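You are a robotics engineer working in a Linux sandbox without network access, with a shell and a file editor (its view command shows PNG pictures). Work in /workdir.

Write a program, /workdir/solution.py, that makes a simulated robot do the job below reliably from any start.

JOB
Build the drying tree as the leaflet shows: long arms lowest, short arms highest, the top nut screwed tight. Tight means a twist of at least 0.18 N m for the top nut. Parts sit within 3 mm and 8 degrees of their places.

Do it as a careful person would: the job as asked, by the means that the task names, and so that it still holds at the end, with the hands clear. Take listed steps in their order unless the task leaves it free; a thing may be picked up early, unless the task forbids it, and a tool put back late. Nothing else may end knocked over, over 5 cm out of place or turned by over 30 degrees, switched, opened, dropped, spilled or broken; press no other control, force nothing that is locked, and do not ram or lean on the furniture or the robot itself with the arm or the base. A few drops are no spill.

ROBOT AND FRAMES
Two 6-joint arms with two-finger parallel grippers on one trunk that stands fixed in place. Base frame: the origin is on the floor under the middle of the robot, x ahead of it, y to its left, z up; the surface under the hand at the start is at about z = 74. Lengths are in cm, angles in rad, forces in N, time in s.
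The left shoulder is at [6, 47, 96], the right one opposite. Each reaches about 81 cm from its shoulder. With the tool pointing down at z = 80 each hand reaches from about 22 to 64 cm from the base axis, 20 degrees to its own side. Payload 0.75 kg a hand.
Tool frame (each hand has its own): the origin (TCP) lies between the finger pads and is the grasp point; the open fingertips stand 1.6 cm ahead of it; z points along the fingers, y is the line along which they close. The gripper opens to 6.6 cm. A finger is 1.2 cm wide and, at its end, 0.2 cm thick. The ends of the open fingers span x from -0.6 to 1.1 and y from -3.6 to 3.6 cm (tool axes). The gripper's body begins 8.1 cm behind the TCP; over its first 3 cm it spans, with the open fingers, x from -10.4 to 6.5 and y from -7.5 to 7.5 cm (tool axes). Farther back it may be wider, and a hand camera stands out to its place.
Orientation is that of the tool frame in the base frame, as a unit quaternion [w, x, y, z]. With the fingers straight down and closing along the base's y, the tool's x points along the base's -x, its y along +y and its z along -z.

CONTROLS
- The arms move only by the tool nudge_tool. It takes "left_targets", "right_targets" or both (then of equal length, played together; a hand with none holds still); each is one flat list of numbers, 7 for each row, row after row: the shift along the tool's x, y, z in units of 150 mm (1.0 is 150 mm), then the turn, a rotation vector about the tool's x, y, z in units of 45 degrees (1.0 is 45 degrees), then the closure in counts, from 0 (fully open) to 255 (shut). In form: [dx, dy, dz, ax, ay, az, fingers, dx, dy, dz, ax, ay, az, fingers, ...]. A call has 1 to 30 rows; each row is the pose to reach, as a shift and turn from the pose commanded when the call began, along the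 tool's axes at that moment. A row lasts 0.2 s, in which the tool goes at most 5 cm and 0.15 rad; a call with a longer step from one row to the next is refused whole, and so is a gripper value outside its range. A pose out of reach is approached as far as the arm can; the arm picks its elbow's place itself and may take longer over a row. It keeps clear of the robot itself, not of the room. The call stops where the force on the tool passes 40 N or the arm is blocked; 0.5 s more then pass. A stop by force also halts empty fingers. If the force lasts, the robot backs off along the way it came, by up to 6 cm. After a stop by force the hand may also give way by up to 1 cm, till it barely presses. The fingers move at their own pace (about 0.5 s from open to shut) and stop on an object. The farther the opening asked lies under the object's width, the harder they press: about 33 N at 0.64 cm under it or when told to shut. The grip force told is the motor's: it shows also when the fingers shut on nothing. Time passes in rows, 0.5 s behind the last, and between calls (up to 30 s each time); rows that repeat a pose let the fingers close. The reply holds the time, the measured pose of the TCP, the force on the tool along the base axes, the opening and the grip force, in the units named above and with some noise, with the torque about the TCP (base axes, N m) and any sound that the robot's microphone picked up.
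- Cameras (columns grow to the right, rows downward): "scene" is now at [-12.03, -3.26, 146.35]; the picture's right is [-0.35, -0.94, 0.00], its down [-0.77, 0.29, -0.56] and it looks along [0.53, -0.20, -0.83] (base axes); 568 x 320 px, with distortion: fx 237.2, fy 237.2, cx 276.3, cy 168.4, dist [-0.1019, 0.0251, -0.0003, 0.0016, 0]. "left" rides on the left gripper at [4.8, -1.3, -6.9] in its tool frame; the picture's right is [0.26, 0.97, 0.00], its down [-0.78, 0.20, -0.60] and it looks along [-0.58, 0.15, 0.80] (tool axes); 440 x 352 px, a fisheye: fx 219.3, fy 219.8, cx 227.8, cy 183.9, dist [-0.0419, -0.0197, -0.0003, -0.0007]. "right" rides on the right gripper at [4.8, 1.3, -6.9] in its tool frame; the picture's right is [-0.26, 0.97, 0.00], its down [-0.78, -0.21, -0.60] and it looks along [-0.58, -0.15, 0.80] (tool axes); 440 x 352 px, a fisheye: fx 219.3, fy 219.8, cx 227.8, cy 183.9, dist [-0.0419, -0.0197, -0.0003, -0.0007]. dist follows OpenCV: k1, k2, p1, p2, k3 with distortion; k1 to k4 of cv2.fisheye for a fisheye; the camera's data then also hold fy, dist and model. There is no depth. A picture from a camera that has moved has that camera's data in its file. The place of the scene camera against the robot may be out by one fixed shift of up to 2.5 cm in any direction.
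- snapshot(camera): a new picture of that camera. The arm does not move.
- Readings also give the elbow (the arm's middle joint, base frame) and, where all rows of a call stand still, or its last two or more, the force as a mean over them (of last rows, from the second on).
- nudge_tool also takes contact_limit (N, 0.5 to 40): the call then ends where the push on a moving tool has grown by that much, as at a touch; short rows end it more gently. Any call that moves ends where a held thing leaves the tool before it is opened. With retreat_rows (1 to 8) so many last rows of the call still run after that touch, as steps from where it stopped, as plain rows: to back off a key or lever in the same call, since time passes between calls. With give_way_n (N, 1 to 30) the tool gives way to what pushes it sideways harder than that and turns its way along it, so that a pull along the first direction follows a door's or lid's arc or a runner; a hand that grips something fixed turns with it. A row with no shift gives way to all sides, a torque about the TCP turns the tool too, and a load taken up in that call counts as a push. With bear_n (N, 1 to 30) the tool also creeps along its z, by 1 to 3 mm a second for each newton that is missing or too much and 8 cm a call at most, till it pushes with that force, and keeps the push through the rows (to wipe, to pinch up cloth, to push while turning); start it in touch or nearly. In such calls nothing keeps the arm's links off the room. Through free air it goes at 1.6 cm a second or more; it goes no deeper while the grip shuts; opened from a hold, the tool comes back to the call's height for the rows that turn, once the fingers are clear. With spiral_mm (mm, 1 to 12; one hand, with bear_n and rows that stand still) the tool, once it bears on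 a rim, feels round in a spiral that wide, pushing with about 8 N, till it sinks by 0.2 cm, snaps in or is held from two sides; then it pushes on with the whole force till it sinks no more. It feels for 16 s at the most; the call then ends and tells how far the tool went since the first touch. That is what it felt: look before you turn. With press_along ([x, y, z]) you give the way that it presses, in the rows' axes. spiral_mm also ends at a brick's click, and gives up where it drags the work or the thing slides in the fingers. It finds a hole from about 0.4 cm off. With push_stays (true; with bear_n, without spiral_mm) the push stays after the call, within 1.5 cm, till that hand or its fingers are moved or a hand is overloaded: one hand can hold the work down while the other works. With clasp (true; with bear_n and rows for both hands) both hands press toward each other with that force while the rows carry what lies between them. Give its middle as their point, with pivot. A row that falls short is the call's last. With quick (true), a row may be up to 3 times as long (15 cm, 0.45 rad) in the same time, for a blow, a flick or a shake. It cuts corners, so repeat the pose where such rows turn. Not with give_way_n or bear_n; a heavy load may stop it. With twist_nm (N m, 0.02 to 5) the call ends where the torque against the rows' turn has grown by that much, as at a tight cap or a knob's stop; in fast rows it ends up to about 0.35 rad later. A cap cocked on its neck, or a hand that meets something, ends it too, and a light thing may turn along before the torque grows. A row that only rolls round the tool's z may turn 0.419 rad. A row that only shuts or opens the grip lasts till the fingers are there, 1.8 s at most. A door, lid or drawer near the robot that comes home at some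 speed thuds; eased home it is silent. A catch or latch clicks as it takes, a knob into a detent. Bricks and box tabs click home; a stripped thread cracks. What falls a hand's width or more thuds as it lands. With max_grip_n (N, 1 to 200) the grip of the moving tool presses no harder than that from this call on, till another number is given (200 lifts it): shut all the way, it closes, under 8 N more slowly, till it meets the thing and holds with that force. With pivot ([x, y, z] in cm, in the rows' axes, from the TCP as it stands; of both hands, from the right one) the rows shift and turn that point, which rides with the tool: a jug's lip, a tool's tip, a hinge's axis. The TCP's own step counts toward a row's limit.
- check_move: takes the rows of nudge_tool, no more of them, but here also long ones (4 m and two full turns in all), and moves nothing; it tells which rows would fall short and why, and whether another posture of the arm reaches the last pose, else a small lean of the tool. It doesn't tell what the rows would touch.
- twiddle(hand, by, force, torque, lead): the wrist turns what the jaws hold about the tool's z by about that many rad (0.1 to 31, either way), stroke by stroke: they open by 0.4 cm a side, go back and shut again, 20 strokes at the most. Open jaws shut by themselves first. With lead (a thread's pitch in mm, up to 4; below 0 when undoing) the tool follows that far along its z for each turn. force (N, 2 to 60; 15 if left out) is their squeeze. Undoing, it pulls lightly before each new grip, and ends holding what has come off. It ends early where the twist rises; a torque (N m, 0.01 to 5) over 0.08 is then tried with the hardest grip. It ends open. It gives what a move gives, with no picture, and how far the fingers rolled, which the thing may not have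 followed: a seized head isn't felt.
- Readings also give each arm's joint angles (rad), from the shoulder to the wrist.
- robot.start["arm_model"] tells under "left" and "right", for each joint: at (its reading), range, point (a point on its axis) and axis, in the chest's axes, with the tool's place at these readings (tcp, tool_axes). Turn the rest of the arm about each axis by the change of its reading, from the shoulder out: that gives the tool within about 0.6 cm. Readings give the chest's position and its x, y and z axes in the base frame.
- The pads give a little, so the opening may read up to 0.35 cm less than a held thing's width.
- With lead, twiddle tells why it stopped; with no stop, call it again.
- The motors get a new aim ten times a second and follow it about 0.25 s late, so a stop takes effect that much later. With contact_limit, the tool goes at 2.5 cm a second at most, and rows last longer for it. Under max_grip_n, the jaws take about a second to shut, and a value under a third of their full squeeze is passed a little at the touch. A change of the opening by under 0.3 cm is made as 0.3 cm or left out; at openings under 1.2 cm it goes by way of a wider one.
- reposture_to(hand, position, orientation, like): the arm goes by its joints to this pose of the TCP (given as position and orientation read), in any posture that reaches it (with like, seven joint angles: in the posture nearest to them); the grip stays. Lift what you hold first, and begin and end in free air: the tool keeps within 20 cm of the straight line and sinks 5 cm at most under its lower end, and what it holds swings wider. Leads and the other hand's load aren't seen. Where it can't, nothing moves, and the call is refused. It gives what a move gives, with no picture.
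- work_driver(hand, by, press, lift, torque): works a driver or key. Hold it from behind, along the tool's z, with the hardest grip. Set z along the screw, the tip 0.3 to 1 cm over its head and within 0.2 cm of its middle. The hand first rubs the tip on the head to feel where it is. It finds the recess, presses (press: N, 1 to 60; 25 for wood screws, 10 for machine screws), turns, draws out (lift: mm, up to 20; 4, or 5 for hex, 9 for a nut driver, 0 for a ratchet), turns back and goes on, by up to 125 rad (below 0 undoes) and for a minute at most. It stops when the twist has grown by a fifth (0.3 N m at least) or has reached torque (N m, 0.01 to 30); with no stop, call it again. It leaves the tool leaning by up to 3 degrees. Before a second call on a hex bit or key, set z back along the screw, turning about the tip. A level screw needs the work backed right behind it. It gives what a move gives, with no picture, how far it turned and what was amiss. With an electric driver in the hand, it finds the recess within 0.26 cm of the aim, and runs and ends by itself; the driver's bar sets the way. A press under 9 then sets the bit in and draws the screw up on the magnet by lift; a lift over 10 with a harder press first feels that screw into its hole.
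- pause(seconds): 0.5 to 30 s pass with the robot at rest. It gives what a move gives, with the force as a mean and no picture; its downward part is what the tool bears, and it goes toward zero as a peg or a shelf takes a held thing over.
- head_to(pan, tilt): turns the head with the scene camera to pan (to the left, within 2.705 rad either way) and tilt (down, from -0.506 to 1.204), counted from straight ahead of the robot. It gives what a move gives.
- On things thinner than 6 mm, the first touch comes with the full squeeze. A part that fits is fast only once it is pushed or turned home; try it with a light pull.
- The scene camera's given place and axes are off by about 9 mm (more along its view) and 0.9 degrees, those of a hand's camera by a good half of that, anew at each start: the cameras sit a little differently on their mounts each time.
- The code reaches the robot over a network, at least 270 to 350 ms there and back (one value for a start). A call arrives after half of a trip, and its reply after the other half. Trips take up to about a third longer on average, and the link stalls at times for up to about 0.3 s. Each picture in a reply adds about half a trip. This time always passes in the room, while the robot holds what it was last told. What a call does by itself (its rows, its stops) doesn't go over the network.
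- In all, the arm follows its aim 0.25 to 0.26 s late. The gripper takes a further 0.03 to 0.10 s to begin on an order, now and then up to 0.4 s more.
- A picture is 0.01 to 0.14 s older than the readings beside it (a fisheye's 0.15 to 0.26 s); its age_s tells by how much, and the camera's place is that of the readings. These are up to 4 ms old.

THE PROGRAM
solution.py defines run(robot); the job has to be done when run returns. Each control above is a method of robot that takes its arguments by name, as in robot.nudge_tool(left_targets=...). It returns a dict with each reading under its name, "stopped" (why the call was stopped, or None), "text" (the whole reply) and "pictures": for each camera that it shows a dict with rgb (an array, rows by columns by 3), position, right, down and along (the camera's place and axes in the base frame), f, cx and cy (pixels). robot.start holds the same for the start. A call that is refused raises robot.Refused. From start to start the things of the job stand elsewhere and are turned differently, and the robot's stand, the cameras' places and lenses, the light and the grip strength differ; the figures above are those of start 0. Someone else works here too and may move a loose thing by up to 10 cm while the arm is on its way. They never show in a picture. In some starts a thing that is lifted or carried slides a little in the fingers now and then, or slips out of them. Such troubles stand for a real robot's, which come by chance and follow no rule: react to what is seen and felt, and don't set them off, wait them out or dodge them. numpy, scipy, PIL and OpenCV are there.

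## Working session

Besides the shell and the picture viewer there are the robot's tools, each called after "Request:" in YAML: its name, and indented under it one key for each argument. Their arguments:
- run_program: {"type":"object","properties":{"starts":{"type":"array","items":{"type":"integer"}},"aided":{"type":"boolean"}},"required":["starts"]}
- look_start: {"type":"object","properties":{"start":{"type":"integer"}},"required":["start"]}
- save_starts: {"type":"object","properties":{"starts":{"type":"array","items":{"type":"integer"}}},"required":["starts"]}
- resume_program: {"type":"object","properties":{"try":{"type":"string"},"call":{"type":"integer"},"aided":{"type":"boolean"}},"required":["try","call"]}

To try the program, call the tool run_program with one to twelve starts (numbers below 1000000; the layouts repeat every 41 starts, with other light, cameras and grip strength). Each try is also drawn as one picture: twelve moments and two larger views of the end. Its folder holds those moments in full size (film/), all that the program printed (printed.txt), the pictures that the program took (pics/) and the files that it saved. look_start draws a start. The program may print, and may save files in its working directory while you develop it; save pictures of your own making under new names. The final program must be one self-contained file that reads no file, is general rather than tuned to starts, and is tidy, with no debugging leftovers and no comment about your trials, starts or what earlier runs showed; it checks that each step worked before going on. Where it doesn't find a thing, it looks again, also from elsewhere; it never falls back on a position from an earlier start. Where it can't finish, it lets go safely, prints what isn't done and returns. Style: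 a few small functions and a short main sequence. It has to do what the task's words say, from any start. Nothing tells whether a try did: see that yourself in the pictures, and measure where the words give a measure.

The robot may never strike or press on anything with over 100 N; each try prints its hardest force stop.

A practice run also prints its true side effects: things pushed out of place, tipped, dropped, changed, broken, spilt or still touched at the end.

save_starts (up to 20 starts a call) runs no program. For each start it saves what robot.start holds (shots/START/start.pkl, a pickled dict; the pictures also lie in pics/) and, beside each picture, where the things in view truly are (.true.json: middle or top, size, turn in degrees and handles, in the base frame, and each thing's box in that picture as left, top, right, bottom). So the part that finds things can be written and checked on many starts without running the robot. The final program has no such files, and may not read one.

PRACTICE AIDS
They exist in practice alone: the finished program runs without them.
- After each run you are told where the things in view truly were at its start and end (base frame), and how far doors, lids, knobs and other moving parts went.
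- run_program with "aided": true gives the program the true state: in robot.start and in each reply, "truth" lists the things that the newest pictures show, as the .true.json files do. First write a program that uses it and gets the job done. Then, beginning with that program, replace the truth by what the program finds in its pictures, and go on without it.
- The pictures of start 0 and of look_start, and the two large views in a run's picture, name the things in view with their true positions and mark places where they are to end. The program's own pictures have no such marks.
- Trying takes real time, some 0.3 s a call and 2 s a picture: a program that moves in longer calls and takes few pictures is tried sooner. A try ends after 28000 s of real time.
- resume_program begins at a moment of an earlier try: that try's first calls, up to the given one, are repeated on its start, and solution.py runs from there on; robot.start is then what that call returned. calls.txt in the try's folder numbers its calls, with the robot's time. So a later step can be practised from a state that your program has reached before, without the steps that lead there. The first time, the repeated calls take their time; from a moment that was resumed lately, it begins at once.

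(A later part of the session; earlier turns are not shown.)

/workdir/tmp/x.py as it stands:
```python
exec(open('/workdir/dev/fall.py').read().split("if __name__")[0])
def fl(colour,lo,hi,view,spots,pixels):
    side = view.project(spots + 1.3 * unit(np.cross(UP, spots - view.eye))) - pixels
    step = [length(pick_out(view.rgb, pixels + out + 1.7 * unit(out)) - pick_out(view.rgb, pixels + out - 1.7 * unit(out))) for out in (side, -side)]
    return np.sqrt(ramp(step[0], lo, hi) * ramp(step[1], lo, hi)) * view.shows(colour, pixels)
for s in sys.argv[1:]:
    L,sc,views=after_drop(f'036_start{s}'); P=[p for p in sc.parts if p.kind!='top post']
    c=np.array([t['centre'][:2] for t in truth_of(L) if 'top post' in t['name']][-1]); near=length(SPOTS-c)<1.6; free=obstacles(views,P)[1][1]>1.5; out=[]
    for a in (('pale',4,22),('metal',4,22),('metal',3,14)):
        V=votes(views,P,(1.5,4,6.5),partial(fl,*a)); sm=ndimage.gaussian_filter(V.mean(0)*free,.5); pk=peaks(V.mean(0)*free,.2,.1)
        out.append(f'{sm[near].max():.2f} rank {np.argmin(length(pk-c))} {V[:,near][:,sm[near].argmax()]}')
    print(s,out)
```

```bash
cd /workdir && ls src dev && wc -l src/*.py && cat dev/build.sh && df -h /workdir | tail -1
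```

```text
dev:
base0.py
build.sh
c1.py
c2.py
c3.py
c4.py
c5.py
c6.py
c7.py
c8.py
c9.py
calls.py
cm.py
dall.sh
det.py
dims.py
drop.py
drun.sh
dry.py
dsum.sh
e1.py
e2.py
e3.py
e4.py
e5.py
e6.py
ends.py
ev.py
fake.py
fall.py
fall2.py
high.py
holds.py
hs.py
j1.py
j2.py
j3.py
job.py
lib.py
light.py
logbot.py
maps.py
mkdet.py
mont.py
obs.py
posts.py
res.sh
resurvey.py
see.py
slips.py
stats.py
sub.py
sviews.py
t0.py
t1.py
t2.py
thr.py
tr.sh
trace.py
twist.py
vis0.py

src:
p1_geometry.py
p2_shapes.py
p3_vision.py
p4_hand.py
p5_calibrate.py
p6_find.py
p7_scene.py
p8a_grips.py
p8b_handling.py
p8c_planning.py
p9_main.py
   135 src/p1_geometry.py
   140 src/p2_shapes.py
   250 src/p3_vision.py
   190 src/p4_hand.py
    90 src/p5_calibrate.py
   232 src/p6_find.py
   307 src/p7_scene.py
   109 src/p8a_grips.py
   341 src/p8b_handling.py
   290 src/p8c_planning.py
   103 src/p9_main.py
  2187 total
#!/bin/bash
# dev/build.sh            -> final solution ; dev/build.sh dev/x.py -> src + dev logger + scripts (their run() wins)
cd /workdir
if [ -z "$1" ]; then cat src/p*.py > solution.py; else cat src/p*.py dev/logbot.py "$@" > solution.py; fi
python3 -m py_compile solution.py && wc -l solution.py
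/dev/vda        252G  5.9G   76G   8% /
```

```bash
cd /workdir && cat src/p9_main.py && cat dev/trace.py dev/job.py
```

```text
# ------------------------------------------------------------------ the job

def place_foot(scene):
    foot = next((part for part in scene.parts if part.kind == "foot"), None)
    if foot is None:
        raise Trouble("no foot has been found")
    site = choose_site(scene, foot)
    way = way_to(foot, site)
    scene.planned = completed([Part("foot", site)]) + way
    clear_away(scene, lambda: on_the_way(scene, way))
    for _ in range(10):
        miss = off_site(foot, site)
        drag(scene, foot, nudged(foot.T, foot.T[:3, 3], miss / np.ceil(length(miss) / 8)))
        miss = off_site(foot, site)
        if length(miss[:2]) < 0.9 and abs(miss[5]) < 0.19:
            return scene.tree.append(foot)
    raise Trouble("the foot does not come to its site")


def add_part(scene, kind):
    """Makes room for the next part, fetches it and fits it."""
    scene.planned = completed(scene.tree)
    stage = scene.planned[:ORDER.index(kind) + 4 if "arm" in kind else len(scene.tree) + 1]
    clear_away(scene, lambda: shut_in(scene, [part for part in scene.loose if part.kind != kind], stage))
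    for _ in range(2):
        hand = fetch(scene, kind)
        part, (base, places) = hand.held, next_places(scene, kind)
        place = fitting(scene, hand, kind, (base, places), hand.grip, hand.hold, SLACK)[1]
        if put_on(scene, hand, base, place):
            part.T = base.T @ place
            return scene.tree.append(part)
    raise Lost(part, f"does not go onto the {base.kind}")


def find_on_tree(scene, kind):
    """Looks whether a missing part of the next kind sits in its place after all."""
    base, places = seating(scene.tree, kind)
    hand, spots = scene.nearest_hand(base), np.array([carry(base.T @ place, 0.5 * UP) for place in places])
    for view in look_over(scene, hand, spots, 1, facing(scene, hand, spots, (14, 20), (0.4, 1.2))):
        views = stem_views(scene, hand, spots[0] - 0.5 * UP, view)
        measure_stem(scene, hand, base, places[0], views)
        for place in places[:4]:
            part = Part(kind, base.T @ place)
            height, share = height_left(scene, part, base, place, views)
            if share > 0.5:
                scene.parts.append(part)
                return scene.tree.extend([part] if height < 0.3 else [])


def recover(scene, trouble):
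    """Empties the hands and looks at how things stand now; a part that fell, was lost twice or was left on the tree is sought anew."""
    if isinstance(trouble, Lost):
        scene.tries[trouble.part, Lost] += 1 + isinstance(trouble, Dropped)
    while scene.holder:
        set_down(scene, scene.holder)
    for part in scene.loose:
        if scene.tries[part, Lost] > 1 or Bulk(scene.tree).distance(part.T[None, :3, 3]) < 1.5:
            scene.parts.remove(part)
    look_again(scene, trouble.part.middle if isinstance(trouble, Lost) else None)
    if 0 < len(scene.tree) < len(ORDER) and ORDER[len(scene.tree)] in missing(scene.parts):
        find_on_tree(scene, ORDER[len(scene.tree)])
    if len(scene.tree) == 1:  # the bare foot may have left its site
        scene.tree.clear()


def build(scene):
    """The leaflet's next step, tried again after each trouble."""
    trouble = None
    for _ in range(10):
        try:
            if trouble:
                recover(scene, trouble)
            if not scene.tree:
                place_foot(scene)
            return add_part(scene, ORDER[len(scene.tree)]) if len(scene.tree) < len(ORDER) else screw_down(scene)
        except Trouble as new:
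            trouble = new
    raise trouble


def withdraw(scene):
    """Puts down what the hands hold and takes them clear."""
    for hand in scene.hands:
        with suppress(Trouble):
            if hand.held:
                set_down(scene, hand)
        with suppress(Trouble):
            hand.held = None
            hand.jaws(OPEN)
            park(scene, hand)


def run(robot):
    scene = Scene(robot)
    try:
        survey(scene)
        while not scene.tight:
            build(scene)
    except Trouble as trouble:
        print(f"Not finished: {trouble}. Still to do: {', '.join([*ORDER[len(scene.tree):], 'tightening the nut'])}.")
    withdraw(scene)


# ---- dev only: step trace
OUT = sys.stdout
def _tilt(T): return round(float(np.degrees(np.arccos(np.clip(-T[2, 2], -1, 1)))))
def _name(p): return f'{p.kind}@{p.middle[0]:.0f},{p.middle[1]:.0f},{p.middle[2]:.0f}' + ('' if p.T[2, 2] > .95 else f'(up {p.T[2, 2]:.1f})')
def _say(scene, text):
    r = scene.robot; print(f'[{r.n}|{getattr(r, "clock", 0):.0f}s|{time.process_time():.0f}c] {text}', flush=True, file=OUT)
def traced(name, before=None, after=None):
    fn = globals()[name]
    def wrapper(*a, **k):
        if before: before(*a, **k)
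        out = fn(*a, **k)
        if after: after(out, *a, **k)
        return out
    globals()[name] = wrapper
traced('take', lambda s, h, p, g, l: _say(s, f'  take {_name(p)} {h.side} tilt {_tilt(p.T @ inverse(g.hold))} w{g.width} {"fit" if g.fits else "-"} at {carry(inverse(g.hold), PAD).round(1)}'))
traced('set_down', lambda s, h: setattr(s, 'putting', h.held), lambda o, s, h: _say(s, f'  put {_name(s.putting)}'))
traced('hand_over', None, lambda o, s, h, w: _say(s, f'  handover {o}'))
traced('choose_site', None, lambda o, s, f: _say(s, f'  site {screw(o)[[0, 1, 5]]} from {screw(f.T)[[0, 1, 5]]}'))
traced('drag', None, lambda o, s, f, g: _say(s, f'  dragged to {screw(f.T)[[0, 1, 5]]} goal {screw(g)[[0, 1, 5]]}'))
traced('recover', lambda s, t: _say(s, f'TROUBLE {type(t).__name__}: {t}  <{" ".join(f.name for f in traceback.extract_tb(t.__traceback__) if f.name != "wrapper")}>'))
traced('line_up', None, lambda o, s, h, b, pl, m: _say(s, f'  lined up {h.side} tilt {_tilt(h.tool)} room {h.room(h.q):.2f}'))
traced('add_part', lambda s, k: (mark(s), _say(s, f'{len(s.tree) + 1} {k}')))
traced('screw_down', lambda s: (mark(s), _say(s, '22 screw')))
traced('place_foot', lambda s: (mark(s), _say(s, '1 foot')))


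# ---- dev only: the whole job with a trace file
OUT = open('trace.txt', 'w')
COUNT = Counter()
def _d(A, B):
    g = screw(inverse(A) @ B); return f'{g[:3].round(2)} {np.degrees(g[3:]).round(1)}'
def _keep(**k): KEPT.update(k)
KEPT = {}
traced('refit', None, lambda o, *a, **k: _keep(share=o.share, views=len(a[1])))
def _sh(): return f'share {KEPT["share"]:.2f}/{KEPT["views"]}'
traced('find_near', lambda s, p, v, l: _keep(T=p.T), lambda o, s, p, v, l: _say(s, f'      near {p.kind} {_d(KEPT["T"], p.T)} {_sh()}'))
def _after_hold(o, s, h, v):
    g = gap(KEPT['hold'], h.hold); big = length(carry(inverse(KEPT['hold']), PAD) - carry(inverse(h.hold), PAD)) > .35 or length(g[3:]) > .08
    _say(s, f'      hold {"SLID " * bool(big)}{_sh()} pad {(carry(inverse(h.hold), PAD) - carry(inverse(KEPT["hold"]), PAD)).round(2)} turn {np.degrees(g[3:]).round(1)} w {h.width}')
traced('check_hold', lambda s, h, v: _keep(hold=h.hold), _after_hold)
traced('take', None, lambda o, s, h, p, g, l: _say(s, f'    taken pad off {(carry(inverse(h.hold), PAD) - carry(inverse(g.hold), PAD)).round(2)} turn {np.degrees(gap(g.hold, h.hold)[3:]).round(1)} w {h.width}'))
traced('line_up', lambda s, h, b, pl, m: _keep(base=b.T, stem=''), lambda o, s, h, b, pl, m: _say(s, f'    base moved {_d(KEPT["base"], b.T)} tilt {np.degrees(b.T[:2, 2]).round(1)} {KEPT["stem"]}'))
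traced('measure_stem', None, lambda o, *a: _keep(stem=_sh()))
def _at(h): return ','.join(f'{100 * v:.0f}' for v in screw(inverse(KEPT['mouth']) @ h.held.T)[:3])
traced('peck', None, lambda o, h, aim: (COUNT.update(['pecks']), KEPT['dips'].append(_at(h))))
traced('sinks', None, lambda o, h, m, l: KEPT['dips'].append('>' + _at(h)))
traced('thread', lambda h, m: _keep(pecks=COUNT['pecks'], mouth=m, dips=[]), lambda o, h, m: _say(h.robot.scene, f'    thread {o} pecks {COUNT["pecks"] - KEPT["pecks"]} {" ".join(KEPT["dips"])}'))
traced('slide', None, lambda o, h, g, *a: a or _say(h.robot.scene, f'    slid {_d(g, h.tool @ h.hold)} F {h.force}'))
traced('height_left', None, lambda o, s, p, b, pl, v: _say(s, f'    height left {o[0]:.2f} share {o[1]:.2f} views {len(v)}'))
traced('tighten', None, lambda o, h: _say(h.robot.scene, f'    tighten {o} twist {h.twist:.2f} w {h.width}'))
traced('stroke', lambda h: _keep(r=h.rolled, P=h.tool @ pose(PAD)), lambda o, h: _say(h.robot.scene, f'    stroke {o} {KEPT["r"]:.2f}>{h.rolled:.2f} w {h.width} moved {gap(KEPT["P"], h.tool @ pose(PAD))[:3]} room {h.room(h.q):.2f} {(h.reply["stopped"] or "")[30:80]}'))
traced('find_on_tree', None, lambda o, s, k: _say(s, f'  on tree? {len(s.tree)}'))
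traced('recover', lambda s, t: (COUNT.update(['troubles']), mark(s)))
traced('look_again', None, lambda o, s, *a: _say(s, f'  looked again, missing {dict(missing(s.parts))}'))
traced('build', None, lambda o, s: s.robot.save())
traced('find_tree', lambda s, v: _keep(T=s.tree[0].T), lambda o, s, v: _say(s, f'  tree moved {_d(KEPT["T"], s.tree[0].T)} {_sh()}'))
LAST, PATIENCE = 22, 6
class Enough(Exception): pass
_recover = recover
def recover(s, t):
    if COUNT['troubles'] >= PATIENCE: _say(s, f'GIVING UP at {t}'); raise Enough(f'too many troubles, the last: {t}')
    _recover(s, t)
def job(scene):
    try:
        if not scene.parts: survey(scene); _say(scene, f'surveyed, missing {dict(missing(scene.parts))}')
        while len(scene.tree) < LAST and not scene.tight: build(scene)
    except Enough as t: return print(t)
    except Trouble as t: _say(scene, f'FAILED {t}'); print('FAILED', t)
    finally: print(len(scene.tree), 'parts, tight', scene.tight, dict(COUNT))
    withdraw(scene)
def run(robot): guarded(Scene(LogRobot(robot)), job)
```

```bash
cd /workdir && cp -r src tmp/src_046 && dev/build.sh dev/trace.py dev/job.py && free -m
```

```text
2305 solution.py
               total        used        free      shared  buff/cache   available
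Mem:            3984         401        3276          13         563        3583
Swap:              0           0           0
```

Request:
run_program:
  starts: [64,273,264,248,250,255,222,210,224]

```text
start 64: the program ran to its end; ended at 2901 s after 1395 calls; force stops 0; side effects: none; picture: runs/046_start64/film.png
truly, at the start (base frame, cm): drying tree foot middle [36.4, -9.3, 76.9], turned 120.0 degrees; drip dish middle [58.1, 1.9, 74.8], turned 173.0 degrees; post middle [63.3, -29.6, 80.1], turned -96.0 degrees; hub middle [49.7, -30.7, 75.0], turned 84.0 degrees; long arm middle [35.7, 6.2, 76.5], turned -4.0 degrees; long arm middle [33.1, -41.2, 76.5], turned 12.0 degrees; long arm middle [52.3, 21.5, 74.6], turned 98.0 degrees; long arm middle [33.9, -44.8, 76.5], turned 12.0 degrees; post middle [66.1, -38.1, 80.1], turned -91.0 degrees; hub middle [60.5, -22.4, 75.0], turned -44.0 degrees; medium arm middle [34.7, 13.5, 76.5], turned -4.0 degrees; medium arm middle [33.1, -48.6, 76.5], turned 12.0 degrees; medium arm middle [35.0, 17.1, 76.5], turned -4.0 degrees; medium arm middle [33.9, -52.1, 76.5], turned 12.0 degrees; threaded top post middle [59.2, -51.7, 79.5], turned -73.0 degrees; hub middle [49.0, -51.8, 75.0], turned -84.0 degrees
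truly, at the end (base frame, cm): drying tree foot middle [31.1, -8.0, 76.9], turned 124.0 degrees; drip dish middle [31.1, -8.0, 76.0], turned 118.0 degrees; post middle [31.1, -8.0, 83.1], turned 125.0 degrees; hub middle [31.1, -8.0, 85.5], turned 170.0 degrees; long arm middle [32.9, 2.6, 86.3], turned 80.0 degrees; long arm middle [41.8, -9.9, 86.3], turned -10.0 degrees; long arm middle [20.5, -6.2, 86.3], turned 170.0 degrees; long arm middle [29.3, -18.7, 86.3], turned -100.0 degrees; post middle [31.1, -8.0, 92.6], turned 172.0 degrees; hub middle [31.1, -8.0, 104.5], turned -97.0 degrees; medium arm middle [23.6, -13.6, 95.8], turned -143.0 degrees; medium arm middle [25.6, -0.6, 95.8], turned 127.0 degrees; medium arm middle [38.6, -2.5, 95.8], turned 37.0 degrees; medium arm middle [36.7, -15.5, 95.8], turned -53.0 degrees; threaded top post middle [31.1, -8.0, 101.5], turned 129.0 degrees; hub middle [31.1, -8.0, 95.0], turned -53.0 degrees
21 parts, tight True {'pecks': 36}
[1395] end; real 4633 s, cpu 277 s, 303 MB

start 273: the program ran to its end; ended at 3628 s after 1678 calls; force stops 0; side effects: none; picture: runs/046_start273/film.png
truly, at the start (base frame, cm): drying tree foot middle [53.9, -11.2, 76.9], turned -90.0 degrees; drip dish middle [57.0, 21.0, 74.8], turned -112.0 degrees; post middle [65.2, -13.7, 80.1], turned -116.0 degrees; hub middle [59.9, 3.0, 75.0], turned 3.0 degrees; long arm middle [35.1, 18.8, 76.5], turned 0.0 degrees; long arm middle [35.2, -27.8, 76.5], turned 4.0 degrees; long arm middle [31.8, 9.4, 74.6], turned 23.0 degrees; long arm middle [35.5, -31.4, 76.5], turned 4.0 degrees; post middle [49.9, -24.4, 80.1], turned -77.0 degrees; hub middle [39.2, -7.2, 75.0], turned -86.0 degrees; medium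 arm middle [36.9, 6.5, 74.6], turned 26.0 degrees; medium arm middle [34.2, -35.1, 76.5], turned 4.0 degrees; medium arm middle [42.9, 42.0, 74.6], turned 146.0 degrees; medium arm middle [34.4, -38.7, 76.5], turned 4.0 degrees; threaded top post middle [62.2, -37.3, 79.5], turned -106.0 degrees; hub middle [51.0, -35.1, 75.0], turned 155.0 degrees
truly, at the end (base frame, cm): drying tree foot middle [31.4, -9.8, 76.9], turned -93.0 degrees; drip dish middle [31.4, -9.7, 76.0], turned -83.0 degrees; post middle [31.4, -9.8, 92.6], turned -136.0 degrees; hub middle [31.4, -9.8, 85.5], turned -48.0 degrees; long arm middle [24.2, -1.7, 86.3], turned 132.0 degrees; long arm middle [38.6, -17.8, 86.3], turned -48.0 degrees; long arm middle [23.3, -17.0, 86.3], turned -138.0 degrees; long arm middle [39.5, -2.6, 86.3], turned 42.0 degrees; post middle [31.4, -9.8, 83.1], turned 177.0 degrees; hub middle [31.4, -9.8, 104.5], turned 134.0 degrees; medium arm middle [31.8, -0.5, 95.8], turned 88.0 degrees; medium arm middle [22.1, -9.4, 95.8], turned 178.0 degrees; medium arm middle [31.0, -19.1, 95.8], turned -93.0 degrees; medium arm middle [40.7, -10.3, 95.8], turned -3.0 degrees; threaded top post middle [31.4, -9.8, 101.5], turned 91.0 degrees; hub middle [31.4, -9.8, 95.0], turned -93.0 degrees
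21 parts, tight True {'pecks': 54, 'troubles': 1}
[1678] end; real 5280 s, cpu 313 s, 306 MB

start 264: the program ran to its end; ended at 3281 s after 1560 calls; force stops 0; side effects: none; picture: runs/046_start264/film.png
truly, at the start (base frame, cm): drying tree foot middle [46.4, -7.1, 76.9], turned -94.0 degrees; drip dish middle [59.8, 19.9, 74.8], turned -179.0 degrees; post middle [62.8, -22.3, 80.1], turned -87.0 degrees; hub middle [53.1, -24.5, 75.0], turned -72.0 degrees; long arm middle [41.1, 7.7, 74.6], turned 5.0 degrees; long arm middle [37.8, -28.0, 76.5], turned -1.0 degrees; long arm middle [42.0, 17.9, 76.5], turned -21.0 degrees; long arm middle [37.7, -31.6, 76.5], turned -1.0 degrees; post middle [54.5, -33.5, 80.1], turned -88.0 degrees; hub middle [48.2, -43.5, 75.0], turned -92.0 degrees; medium arm middle [41.9, 21.8, 76.5], turned -21.0 degrees; medium arm middle [36.1, -35.2, 76.5], turned -1.0 degrees; medium arm middle [43.1, 25.2, 76.5], turned -21.0 degrees; medium arm middle [39.4, -57.7, 74.6], turned 34.0 degrees; threaded top post middle [69.4, -27.8, 79.5], turned -67.0 degrees; hub middle [68.8, -37.6, 75.0], turned 139.0 degrees
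truly, at the end (base frame, cm): drying tree foot middle [30.8, -7.7, 76.9], turned -96.0 degrees; drip dish middle [30.9, -7.7, 76.0], turned 98.0 degrees; post middle [30.8, -7.7, 92.6], turned 132.0 degrees; hub middle [30.8, -7.8, 95.0], turned -2.0 degrees; long arm middle [39.2, -0.9, 86.3], turned 39.0 degrees; long arm middle [24.0, 0.6, 86.3], turned 129.0 degrees; long arm middle [22.4, -14.6, 86.3], turned -141.0 degrees; long arm middle [37.6, -16.1, 86.3], turned -51.0 degrees; hub middle [30.8, -7.7, 85.5], turned -51.0 degrees; medium arm middle [31.2, 1.6, 95.8], turned 88.0 degrees; medium arm middle [30.4, -17.1, 95.8], turned -92.0 degrees; medium arm middle [21.5, -7.4, 95.8], turned 178.0 degrees; medium arm middle [40.1, -8.2, 95.8], turned -2.0 degrees; threaded top post middle [30.8, -7.7, 101.5], turned 89.0 degrees; hub middle [30.8, -7.7, 104.5], turned 132.0 degrees; short arm middle [25.6, -1.9, 105.4], turned 132.0 degrees
21 parts, tight True {'pecks': 29, 'troubles': 1}
[1560] end; real 5067 s, cpu 280 s, 305 MB

start 248: the program ran to its end; ended at 3445 s after 1606 calls; force stops 0; side effects: none; picture: runs/046_start248/film.png
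truly, at the start (base frame, cm): drying tree foot middle [42.4, -10.4, 76.9], turned -88.0 degrees; drip dish middle [53.9, 17.5, 74.8], turned 70.0 degrees; post middle [51.4, -28.2, 80.1], turned -100.0 degrees; hub middle [57.6, -20.2, 75.0], turned -131.0 degrees; long arm middle [28.6, 5.0, 74.8], turned -31.0 degrees; long arm middle [30.1, -28.4, 76.5], turned -6.0 degrees; long arm middle [28.4, 12.4, 76.5], turned -29.0 degrees; long arm middle [29.7, -32.0, 76.5], turned -6.0 degrees; post middle [45.2, -28.6, 80.1], turned -104.0 degrees; hub middle [25.6, -61.9, 75.0], turned -78.0 degrees; medium arm middle [26.5, -3.6, 74.6], turned -56.0 degrees; medium arm middle [27.8, -35.4, 76.5], turned -6.0 degrees; medium arm middle [30.6, 19.5, 76.5], turned -29.0 degrees; medium arm middle [27.5, -39.0, 76.5], turned -6.0 degrees; threaded top post middle [55.1, -43.1, 79.5], turned -89.0 degrees; hub middle [47.1, -40.4, 75.0], turned -131.0 degrees
truly, at the end (base frame, cm): drying tree foot middle [38.5, -14.7, 76.9], turned -72.0 degrees; drip dish middle [38.5, -14.7, 76.0], turned 94.0 degrees; post middle [38.5, -14.7, 92.6], turned -24.0 degrees; hub middle [38.5, -14.7, 85.5], turned 64.0 degrees; long arm middle [28.8, -10.1, 86.3], turned 154.0 degrees; long arm middle [48.3, -19.4, 86.3], turned -26.0 degrees; long arm middle [33.9, -24.5, 86.3], turned -116.0 degrees; long arm middle [43.2, -5.0, 86.3], turned 64.0 degrees; post middle [38.5, -14.7, 83.1], turned 109.0 degrees; hub middle [38.5, -14.7, 104.5], turned -113.0 degrees; medium arm middle [29.8, -18.1, 95.8], turned -159.0 degrees; medium arm middle [47.2, -11.4, 95.8], turned 21.0 degrees; medium arm middle [35.2, -6.1, 95.8], turned 111.0 degrees; medium arm middle [41.8, -23.4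, 95.8], turned -69.0 degrees; threaded top post middle [38.5, -14.7, 101.5], turned 23.0 degrees; hub middle [38.5, -14.7, 95.0], turned -159.0 degrees
21 parts, tight True {'pecks': 26}
[1606] end; real 5209 s, cpu 303 s, 306 MB

start 250: the program ran to its end; ended at 3203 s after 1486 calls; force stops 0; side effects: none; picture: runs/046_start250/film.png
truly, at the start (base frame, cm): drying tree foot middle [50.0, 11.9, 76.9], turned 99.0 degrees; drip dish middle [52.3, 42.3, 74.8], turned -74.0 degrees; post middle [53.5, -10.3, 80.1], turned -79.0 degrees; hub middle [46.5, -12.4, 75.0], turned 166.0 degrees; long arm middle [28.7, 25.0, 74.6], turned -19.0 degrees; long arm middle [30.5, -10.4, 76.5], turned 0.0 degrees; long arm middle [31.5, 35.6, 76.5], turned 0.0 degrees; long arm middle [30.5, -14.0, 76.5], turned 0.0 degrees; post middle [62.7, -10.6, 80.1], turned -124.0 degrees; hub middle [27.8, 3.0, 75.0], turned 94.0 degrees; medium arm middle [30.0, 39.2, 76.5], turned 0.0 degrees; medium arm middle [45.5, -33.4, 74.6], turned -91.0 degrees; medium arm middle [30.0, 42.8, 76.5], turned 0.0 degrees; medium arm middle [42.9, -18.6, 74.6], turned -15.0 degrees; threaded top post middle [54.3, -24.1, 79.5], turned -86.0 degrees; hub middle [26.9, -35.7, 75.0], turned -67.0 degrees
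truly, at the end (base frame, cm): drying tree foot middle [31.0, 8.2, 76.9], turned 97.0 degrees; drip dish middle [31.1, 8.2, 76.0], turned 142.0 degrees; post middle [31.0, 8.2, 83.1], turned -83.0 degrees; hub middle [31.0, 8.2, 95.0], turned 98.0 degrees; long arm middle [37.7, 16.7, 86.3], turned 52.0 degrees; long arm middle [24.4, -0.3, 86.3], turned -128.0 degrees; long arm middle [39.6, 1.5, 86.3], turned -38.0 degrees; long arm middle [22.5, 14.8, 86.3], turned 142.0 degrees; post middle [31.0, 8.2, 92.6], turned -126.0 degrees; hub middle [31.0, 8.2, 104.5], turned 144.0 degrees; medium arm middle [29.7, 17.4, 95.8], turned 98.0 degrees; medium arm middle [21.8, 6.9, 95.8], turned -172.0 degrees; medium arm middle [40.2, 9.5, 95.8], turned 8.0 degrees; medium arm middle [32.4, -1.1, 95.8], turned -82.0 degrees; threaded top post middle [31.0, 8.2, 101.5], turned 11.0 degrees; hub middle [31.0, 8.2, 85.5], turned 142.0 degrees
21 parts, tight True {'pecks': 27, 'troubles': 1}
[1486] end; real 4845 s, cpu 296 s, 304 MB

start 255: the program ran to its end; ended at 3143 s after 1504 calls; force stops 0; side effects: none; picture: runs/046_start255/film.png
truly, at the start (base frame, cm): drying tree foot middle [40.8, -5.0, 76.9], turned -90.0 degrees; drip dish middle [58.0, 17.9, 74.8], turned -92.0 degrees; post middle [56.0, -23.8, 80.1], turned -98.0 degrees; hub middle [43.9, -24.5, 75.0], turned -79.0 degrees; long arm middle [35.7, 9.9, 74.6], turned -16.0 degrees; long arm middle [28.2, -24.1, 76.5], turned 10.0 degrees; long arm middle [29.2, 22.7, 76.5], turned 1.0 degrees; long arm middle [43.9, -16.8, 74.6], turned -2.0 degrees; post middle [57.4, -31.6, 80.1], turned -53.0 degrees; hub middle [59.3, -44.3, 75.0], turned -46.0 degrees;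 medium arm middle [27.7, 26.3, 76.5], turned 1.0 degrees; medium arm middle [46.7, -55.4, 74.6], turned 1.0 degrees; medium arm middle [46.6, 28.5, 74.6], turned 90.0 degrees; medium arm middle [28.6, -35.0, 76.5], turned 10.0 degrees; threaded top post middle [48.7, -31.5, 79.5], turned -98.0 degrees; hub middle [47.3, -43.6, 75.0], turned -118.0 degrees
truly, at the end (base frame, cm): drying tree foot middle [30.7, -7.9, 76.9], turned -98.0 degrees; drip dish middle [30.7, -7.8, 76.0], turned -129.0 degrees; post middle [30.7, -7.9, 92.6], turned 41.0 degrees; hub middle [30.7, -7.9, 85.5], turned 129.0 degrees; long arm middle [37.5, -16.3, 86.3], turned -51.0 degrees; long arm middle [39.1, -1.1, 86.3], turned 39.0 degrees; long arm middle [23.9, 0.5, 86.3], turned 129.0 degrees; long arm middle [22.3, -14.7, 86.3], turned -141.0 degrees; post middle [30.7, -7.9, 83.1], turned -6.0 degrees; hub middle [30.7, -7.9, 104.5], turned 42.0 degrees; medium arm middle [31.4, 1.4, 95.8], turned 86.0 degrees; medium arm middle [21.4, -7.3, 95.8], turned 176.0 degrees; medium arm middle [40.0, -8.6, 95.8], turned -4.0 degrees; medium arm middle [30.1, -17.2, 95.8], turned -94.0 degrees; threaded top post middle [30.7, -7.9, 101.5], turned -92.0 degrees; hub middle [30.7, -7.9, 95.0], turned 176.0 degrees
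21 parts, tight True {'pecks': 26}
[1504] end; real 4785 s, cpu 262 s, 305 MB

start 222: the program ran to its end; ended at 3849 s after 1783 calls; force stops 1, the hardest at 40 N; side effects: none; picture: runs/046_start222/film.png
truly, at the start (base frame, cm): drying tree foot middle [50.3, 6.7, 76.9], turned -90.0 degrees; drip dish middle [55.8, 30.4, 74.8], turned -84.0 degrees; post middle [52.9, -14.3, 80.1], turned -112.0 degrees; hub middle [63.8, -39.1, 75.0], turned -174.0 degrees; long arm middle [33.7, 29.8, 76.5], turned 0.0 degrees; long arm middle [38.8, -17.6, 76.5], turned -3.0 degrees; long arm middle [33.6, 33.4, 76.5], turned 0.0 degrees; long arm middle [29.0, -10.9, 74.6], turned 15.0 degrees; post middle [59.4, -16.5, 80.1], turned -81.0 degrees; hub middle [70.2, -27.2, 75.0], turned -147.0 degrees; medium arm middle [32.1, 36.9, 76.5], turned 0.0 degrees; medium arm middle [32.7, -0.8, 74.6], turned 69.0 degrees; medium arm middle [32.1, 40.5, 76.5], turned 0.0 degrees; medium arm middle [46.5, -18.4, 74.6], turned -92.0 degrees; threaded top post middle [66.2, -14.3, 79.5], turned -117.0 degrees; hub middle [48.1, -34.8, 75.0], turned -67.0 degrees
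truly, at the end (base frame, cm): drying tree foot middle [30.7, 7.8, 76.9], turned -90.0 degrees; drip dish middle [30.6, 7.8, 76.0], turned -171.0 degrees; post middle [30.7, 7.8, 83.1], turned -89.0 degrees; hub middle [30.6, 7.8, 95.0], turned -87.0 degrees; long arm middle [38.5, 0.3, 86.3], turned -44.0 degrees; long arm middle [22.9, 15.3, 86.3], turned 136.0 degrees; long arm middle [23.2, 0.0, 86.3], turned -134.0 degrees; long arm middle [38.1, 15.6, 86.3], turned 46.0 degrees; post middle [30.7, 7.8, 92.6], turned -42.0 degrees; hub middle [30.6, 7.8, 104.5], turned -132.0 degrees; medium arm middle [39.9, 8.2, 95.8], turned 3.0 degrees; medium arm middle [21.3, 7.3, 95.8], turned -177.0 degrees; medium arm middle [30.2, 17.1, 95.8], turned 93.0 degrees; medium arm middle [31.1, -1.5, 95.8], turned -87.0 degrees; threaded top post middle [30.7, 7.8, 101.5], turned -85.0 degrees; hub middle [30.7, 7.8, 85.5], turned 136.0 degrees
21 parts, tight True {'pecks': 44, 'troubles': 6}
[1783] end; real 5655 s, cpu 346 s, 305 MB

start 210: the program ran to its end; ended at 2928 s after 1387 calls; force stops 0; side effects: none; picture: runs/046_start210/film.png
truly, at the start (base frame, cm): drying tree foot middle [38.0, -6.8, 76.9], turned 73.0 degrees; drip dish middle [51.0, 14.2, 74.8], turned 70.0 degrees; post middle [48.3, -28.5, 80.1], turned -85.0 degrees; hub middle [56.0, -7.3, 75.0], turned -59.0 degrees; long arm middle [30.3, 15.2, 76.5], turned -17.0 degrees; long arm middle [31.4, -23.6, 76.5], turned -6.0 degrees; long arm middle [31.4, 18.6, 76.5], turned -17.0 degrees; long arm middle [31.0, -27.2, 76.5], turned -6.0 degrees; post middle [60.2, -18.7, 80.1], turned -66.0 degrees; hub middle [70.6, -32.8, 75.0], turned -61.0 degrees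; medium arm middle [31.0, 22.5, 76.5], turned -17.0 degrees; medium arm middle [29.1, -30.6, 76.5], turned -6.0 degrees; medium arm middle [32.1, 26.0, 76.5], turned -17.0 degrees; medium arm middle [28.7, -34.2, 76.5], turned -6.0 degrees; threaded top post middle [44.6, -23.1, 79.5], turned -53.0 degrees; hub middle [49.4, -38.1, 75.0], turned 153.0 degrees
truly, at the end (base frame, cm): drying tree foot middle [30.7, -7.5, 76.9], turned 78.0 degrees; drip dish middle [30.7, -7.6, 76.0], turned 30.0 degrees; post middle [30.7, -7.5, 83.1], turned 169.0 degrees; hub middle [30.7, -7.5, 85.5], turned -147.0 degrees; long arm middle [36.6, -16.6, 86.3], turned -57.0 degrees; long arm middle [24.8, 1.5, 86.3], turned 123.0 degrees; long arm middle [21.6, -13.4, 86.3], turned -147.0 degrees; long arm middle [39.7, -1.6, 86.3], turned 33.0 degrees; post middle [30.7, -7.5, 92.6], turned -54.0 degrees; hub middle [30.7, -7.5, 104.5], turned 37.0 degrees; medium arm middle [39.9, -9.0, 95.8], turned -9.0 degrees; medium arm middle [21.5, -6.1, 95.8], turned 171.0 degrees; medium arm middle [32.1, 1.7, 95.8], turned 81.0 degrees; medium arm middle [29.2, -16.7, 95.8], turned -99.0 degrees; threaded top post middle [30.7, -7.5, 101.5], turned 173.0 degrees; hub middle [30.7, -7.5, 95.0], turned -99.0 degrees
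21 parts, tight True {'pecks': 29}
[1387] end; real 4587 s, cpu 288 s, 301 MB

start 224: the program ran to its end; ended at 3159 s after 1477 calls; force stops 0; side effects: none; picture: runs/046_start224/film.png
truly, at the start (base frame, cm): drying tree foot middle [50.3, -12.5, 76.9], turned 65.0 degrees; drip dish middle [51.8, 17.0, 74.8], turned -179.0 degrees; post middle [52.9, -30.4, 80.1], turned -75.0 degrees; hub middle [32.5, -3.9, 75.0], turned 83.0 degrees; long arm middle [32.9, 4.1, 76.5], turned 0.0 degrees; long arm middle [28.9, -35.3, 76.5], turned 0.0 degrees; long arm middle [32.9, 7.7, 76.5], turned 0.0 degrees; long arm middle [28.9, -38.9, 76.5], turned 0.0 degrees; post middle [54.0, -38.1, 80.1], turned -120.0 degrees; hub middle [45.0, -33.3, 75.0], turned -10.0 degrees; medium arm middle [31.4, 11.3, 76.5], turned 0.0 degrees; medium arm middle [27.4, -42.5, 76.5], turned 0.0 degrees; medium arm middle [31.4, 14.9, 76.5], turned 0.0 degrees; medium arm middle [31.2, -27.9, 74.6], turned 5.0 degrees; threaded top post middle [59.2, -43.5, 79.5], turned -85.0 degrees; hub middle [58.1, -56.8, 75.0], turned 174.0 degrees
truly, at the end (base frame, cm): drying tree foot middle [31.1, -9.8, 76.9], turned 76.0 degrees; drip dish middle [31.0, -9.8, 76.0], turned 138.0 degrees; post middle [31.1, -9.8, 83.1], turned -14.0 degrees; hub middle [31.1, -9.7, 104.5], turned 123.0 degrees; long arm middle [36.6, -19.1, 86.3], turned -59.0 degrees; long arm middle [25.5, -0.5, 86.3], turned 121.0 degrees; long arm middle [40.4, -4.3, 86.3], turned 31.0 degrees; long arm middle [21.8, -15.3, 86.2], turned -150.0 degrees; post middle [31.1, -9.8, 92.6], turned -57.0 degrees; hub middle [31.1, -9.8, 95.0], turned 168.0 degrees; medium arm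 middle [33.0, -0.7, 95.8], turned 78.0 degrees; medium arm middle [29.0, -18.8, 95.8], turned -102.0 degrees; medium arm middle [22.0, -7.8, 95.8], turned 168.0 degrees; medium arm middle [40.2, -11.8, 95.8], turned -12.0 degrees; threaded top post middle [31.1, -9.7, 101.5], turned -100.0 degrees; hub middle [31.1, -9.8, 85.5], turned -149.0 degrees
21 parts, tight True {'pecks': 27, 'troubles': 1}
[1477] end; real 4847 s, cpu 291 s, 305 MB
```

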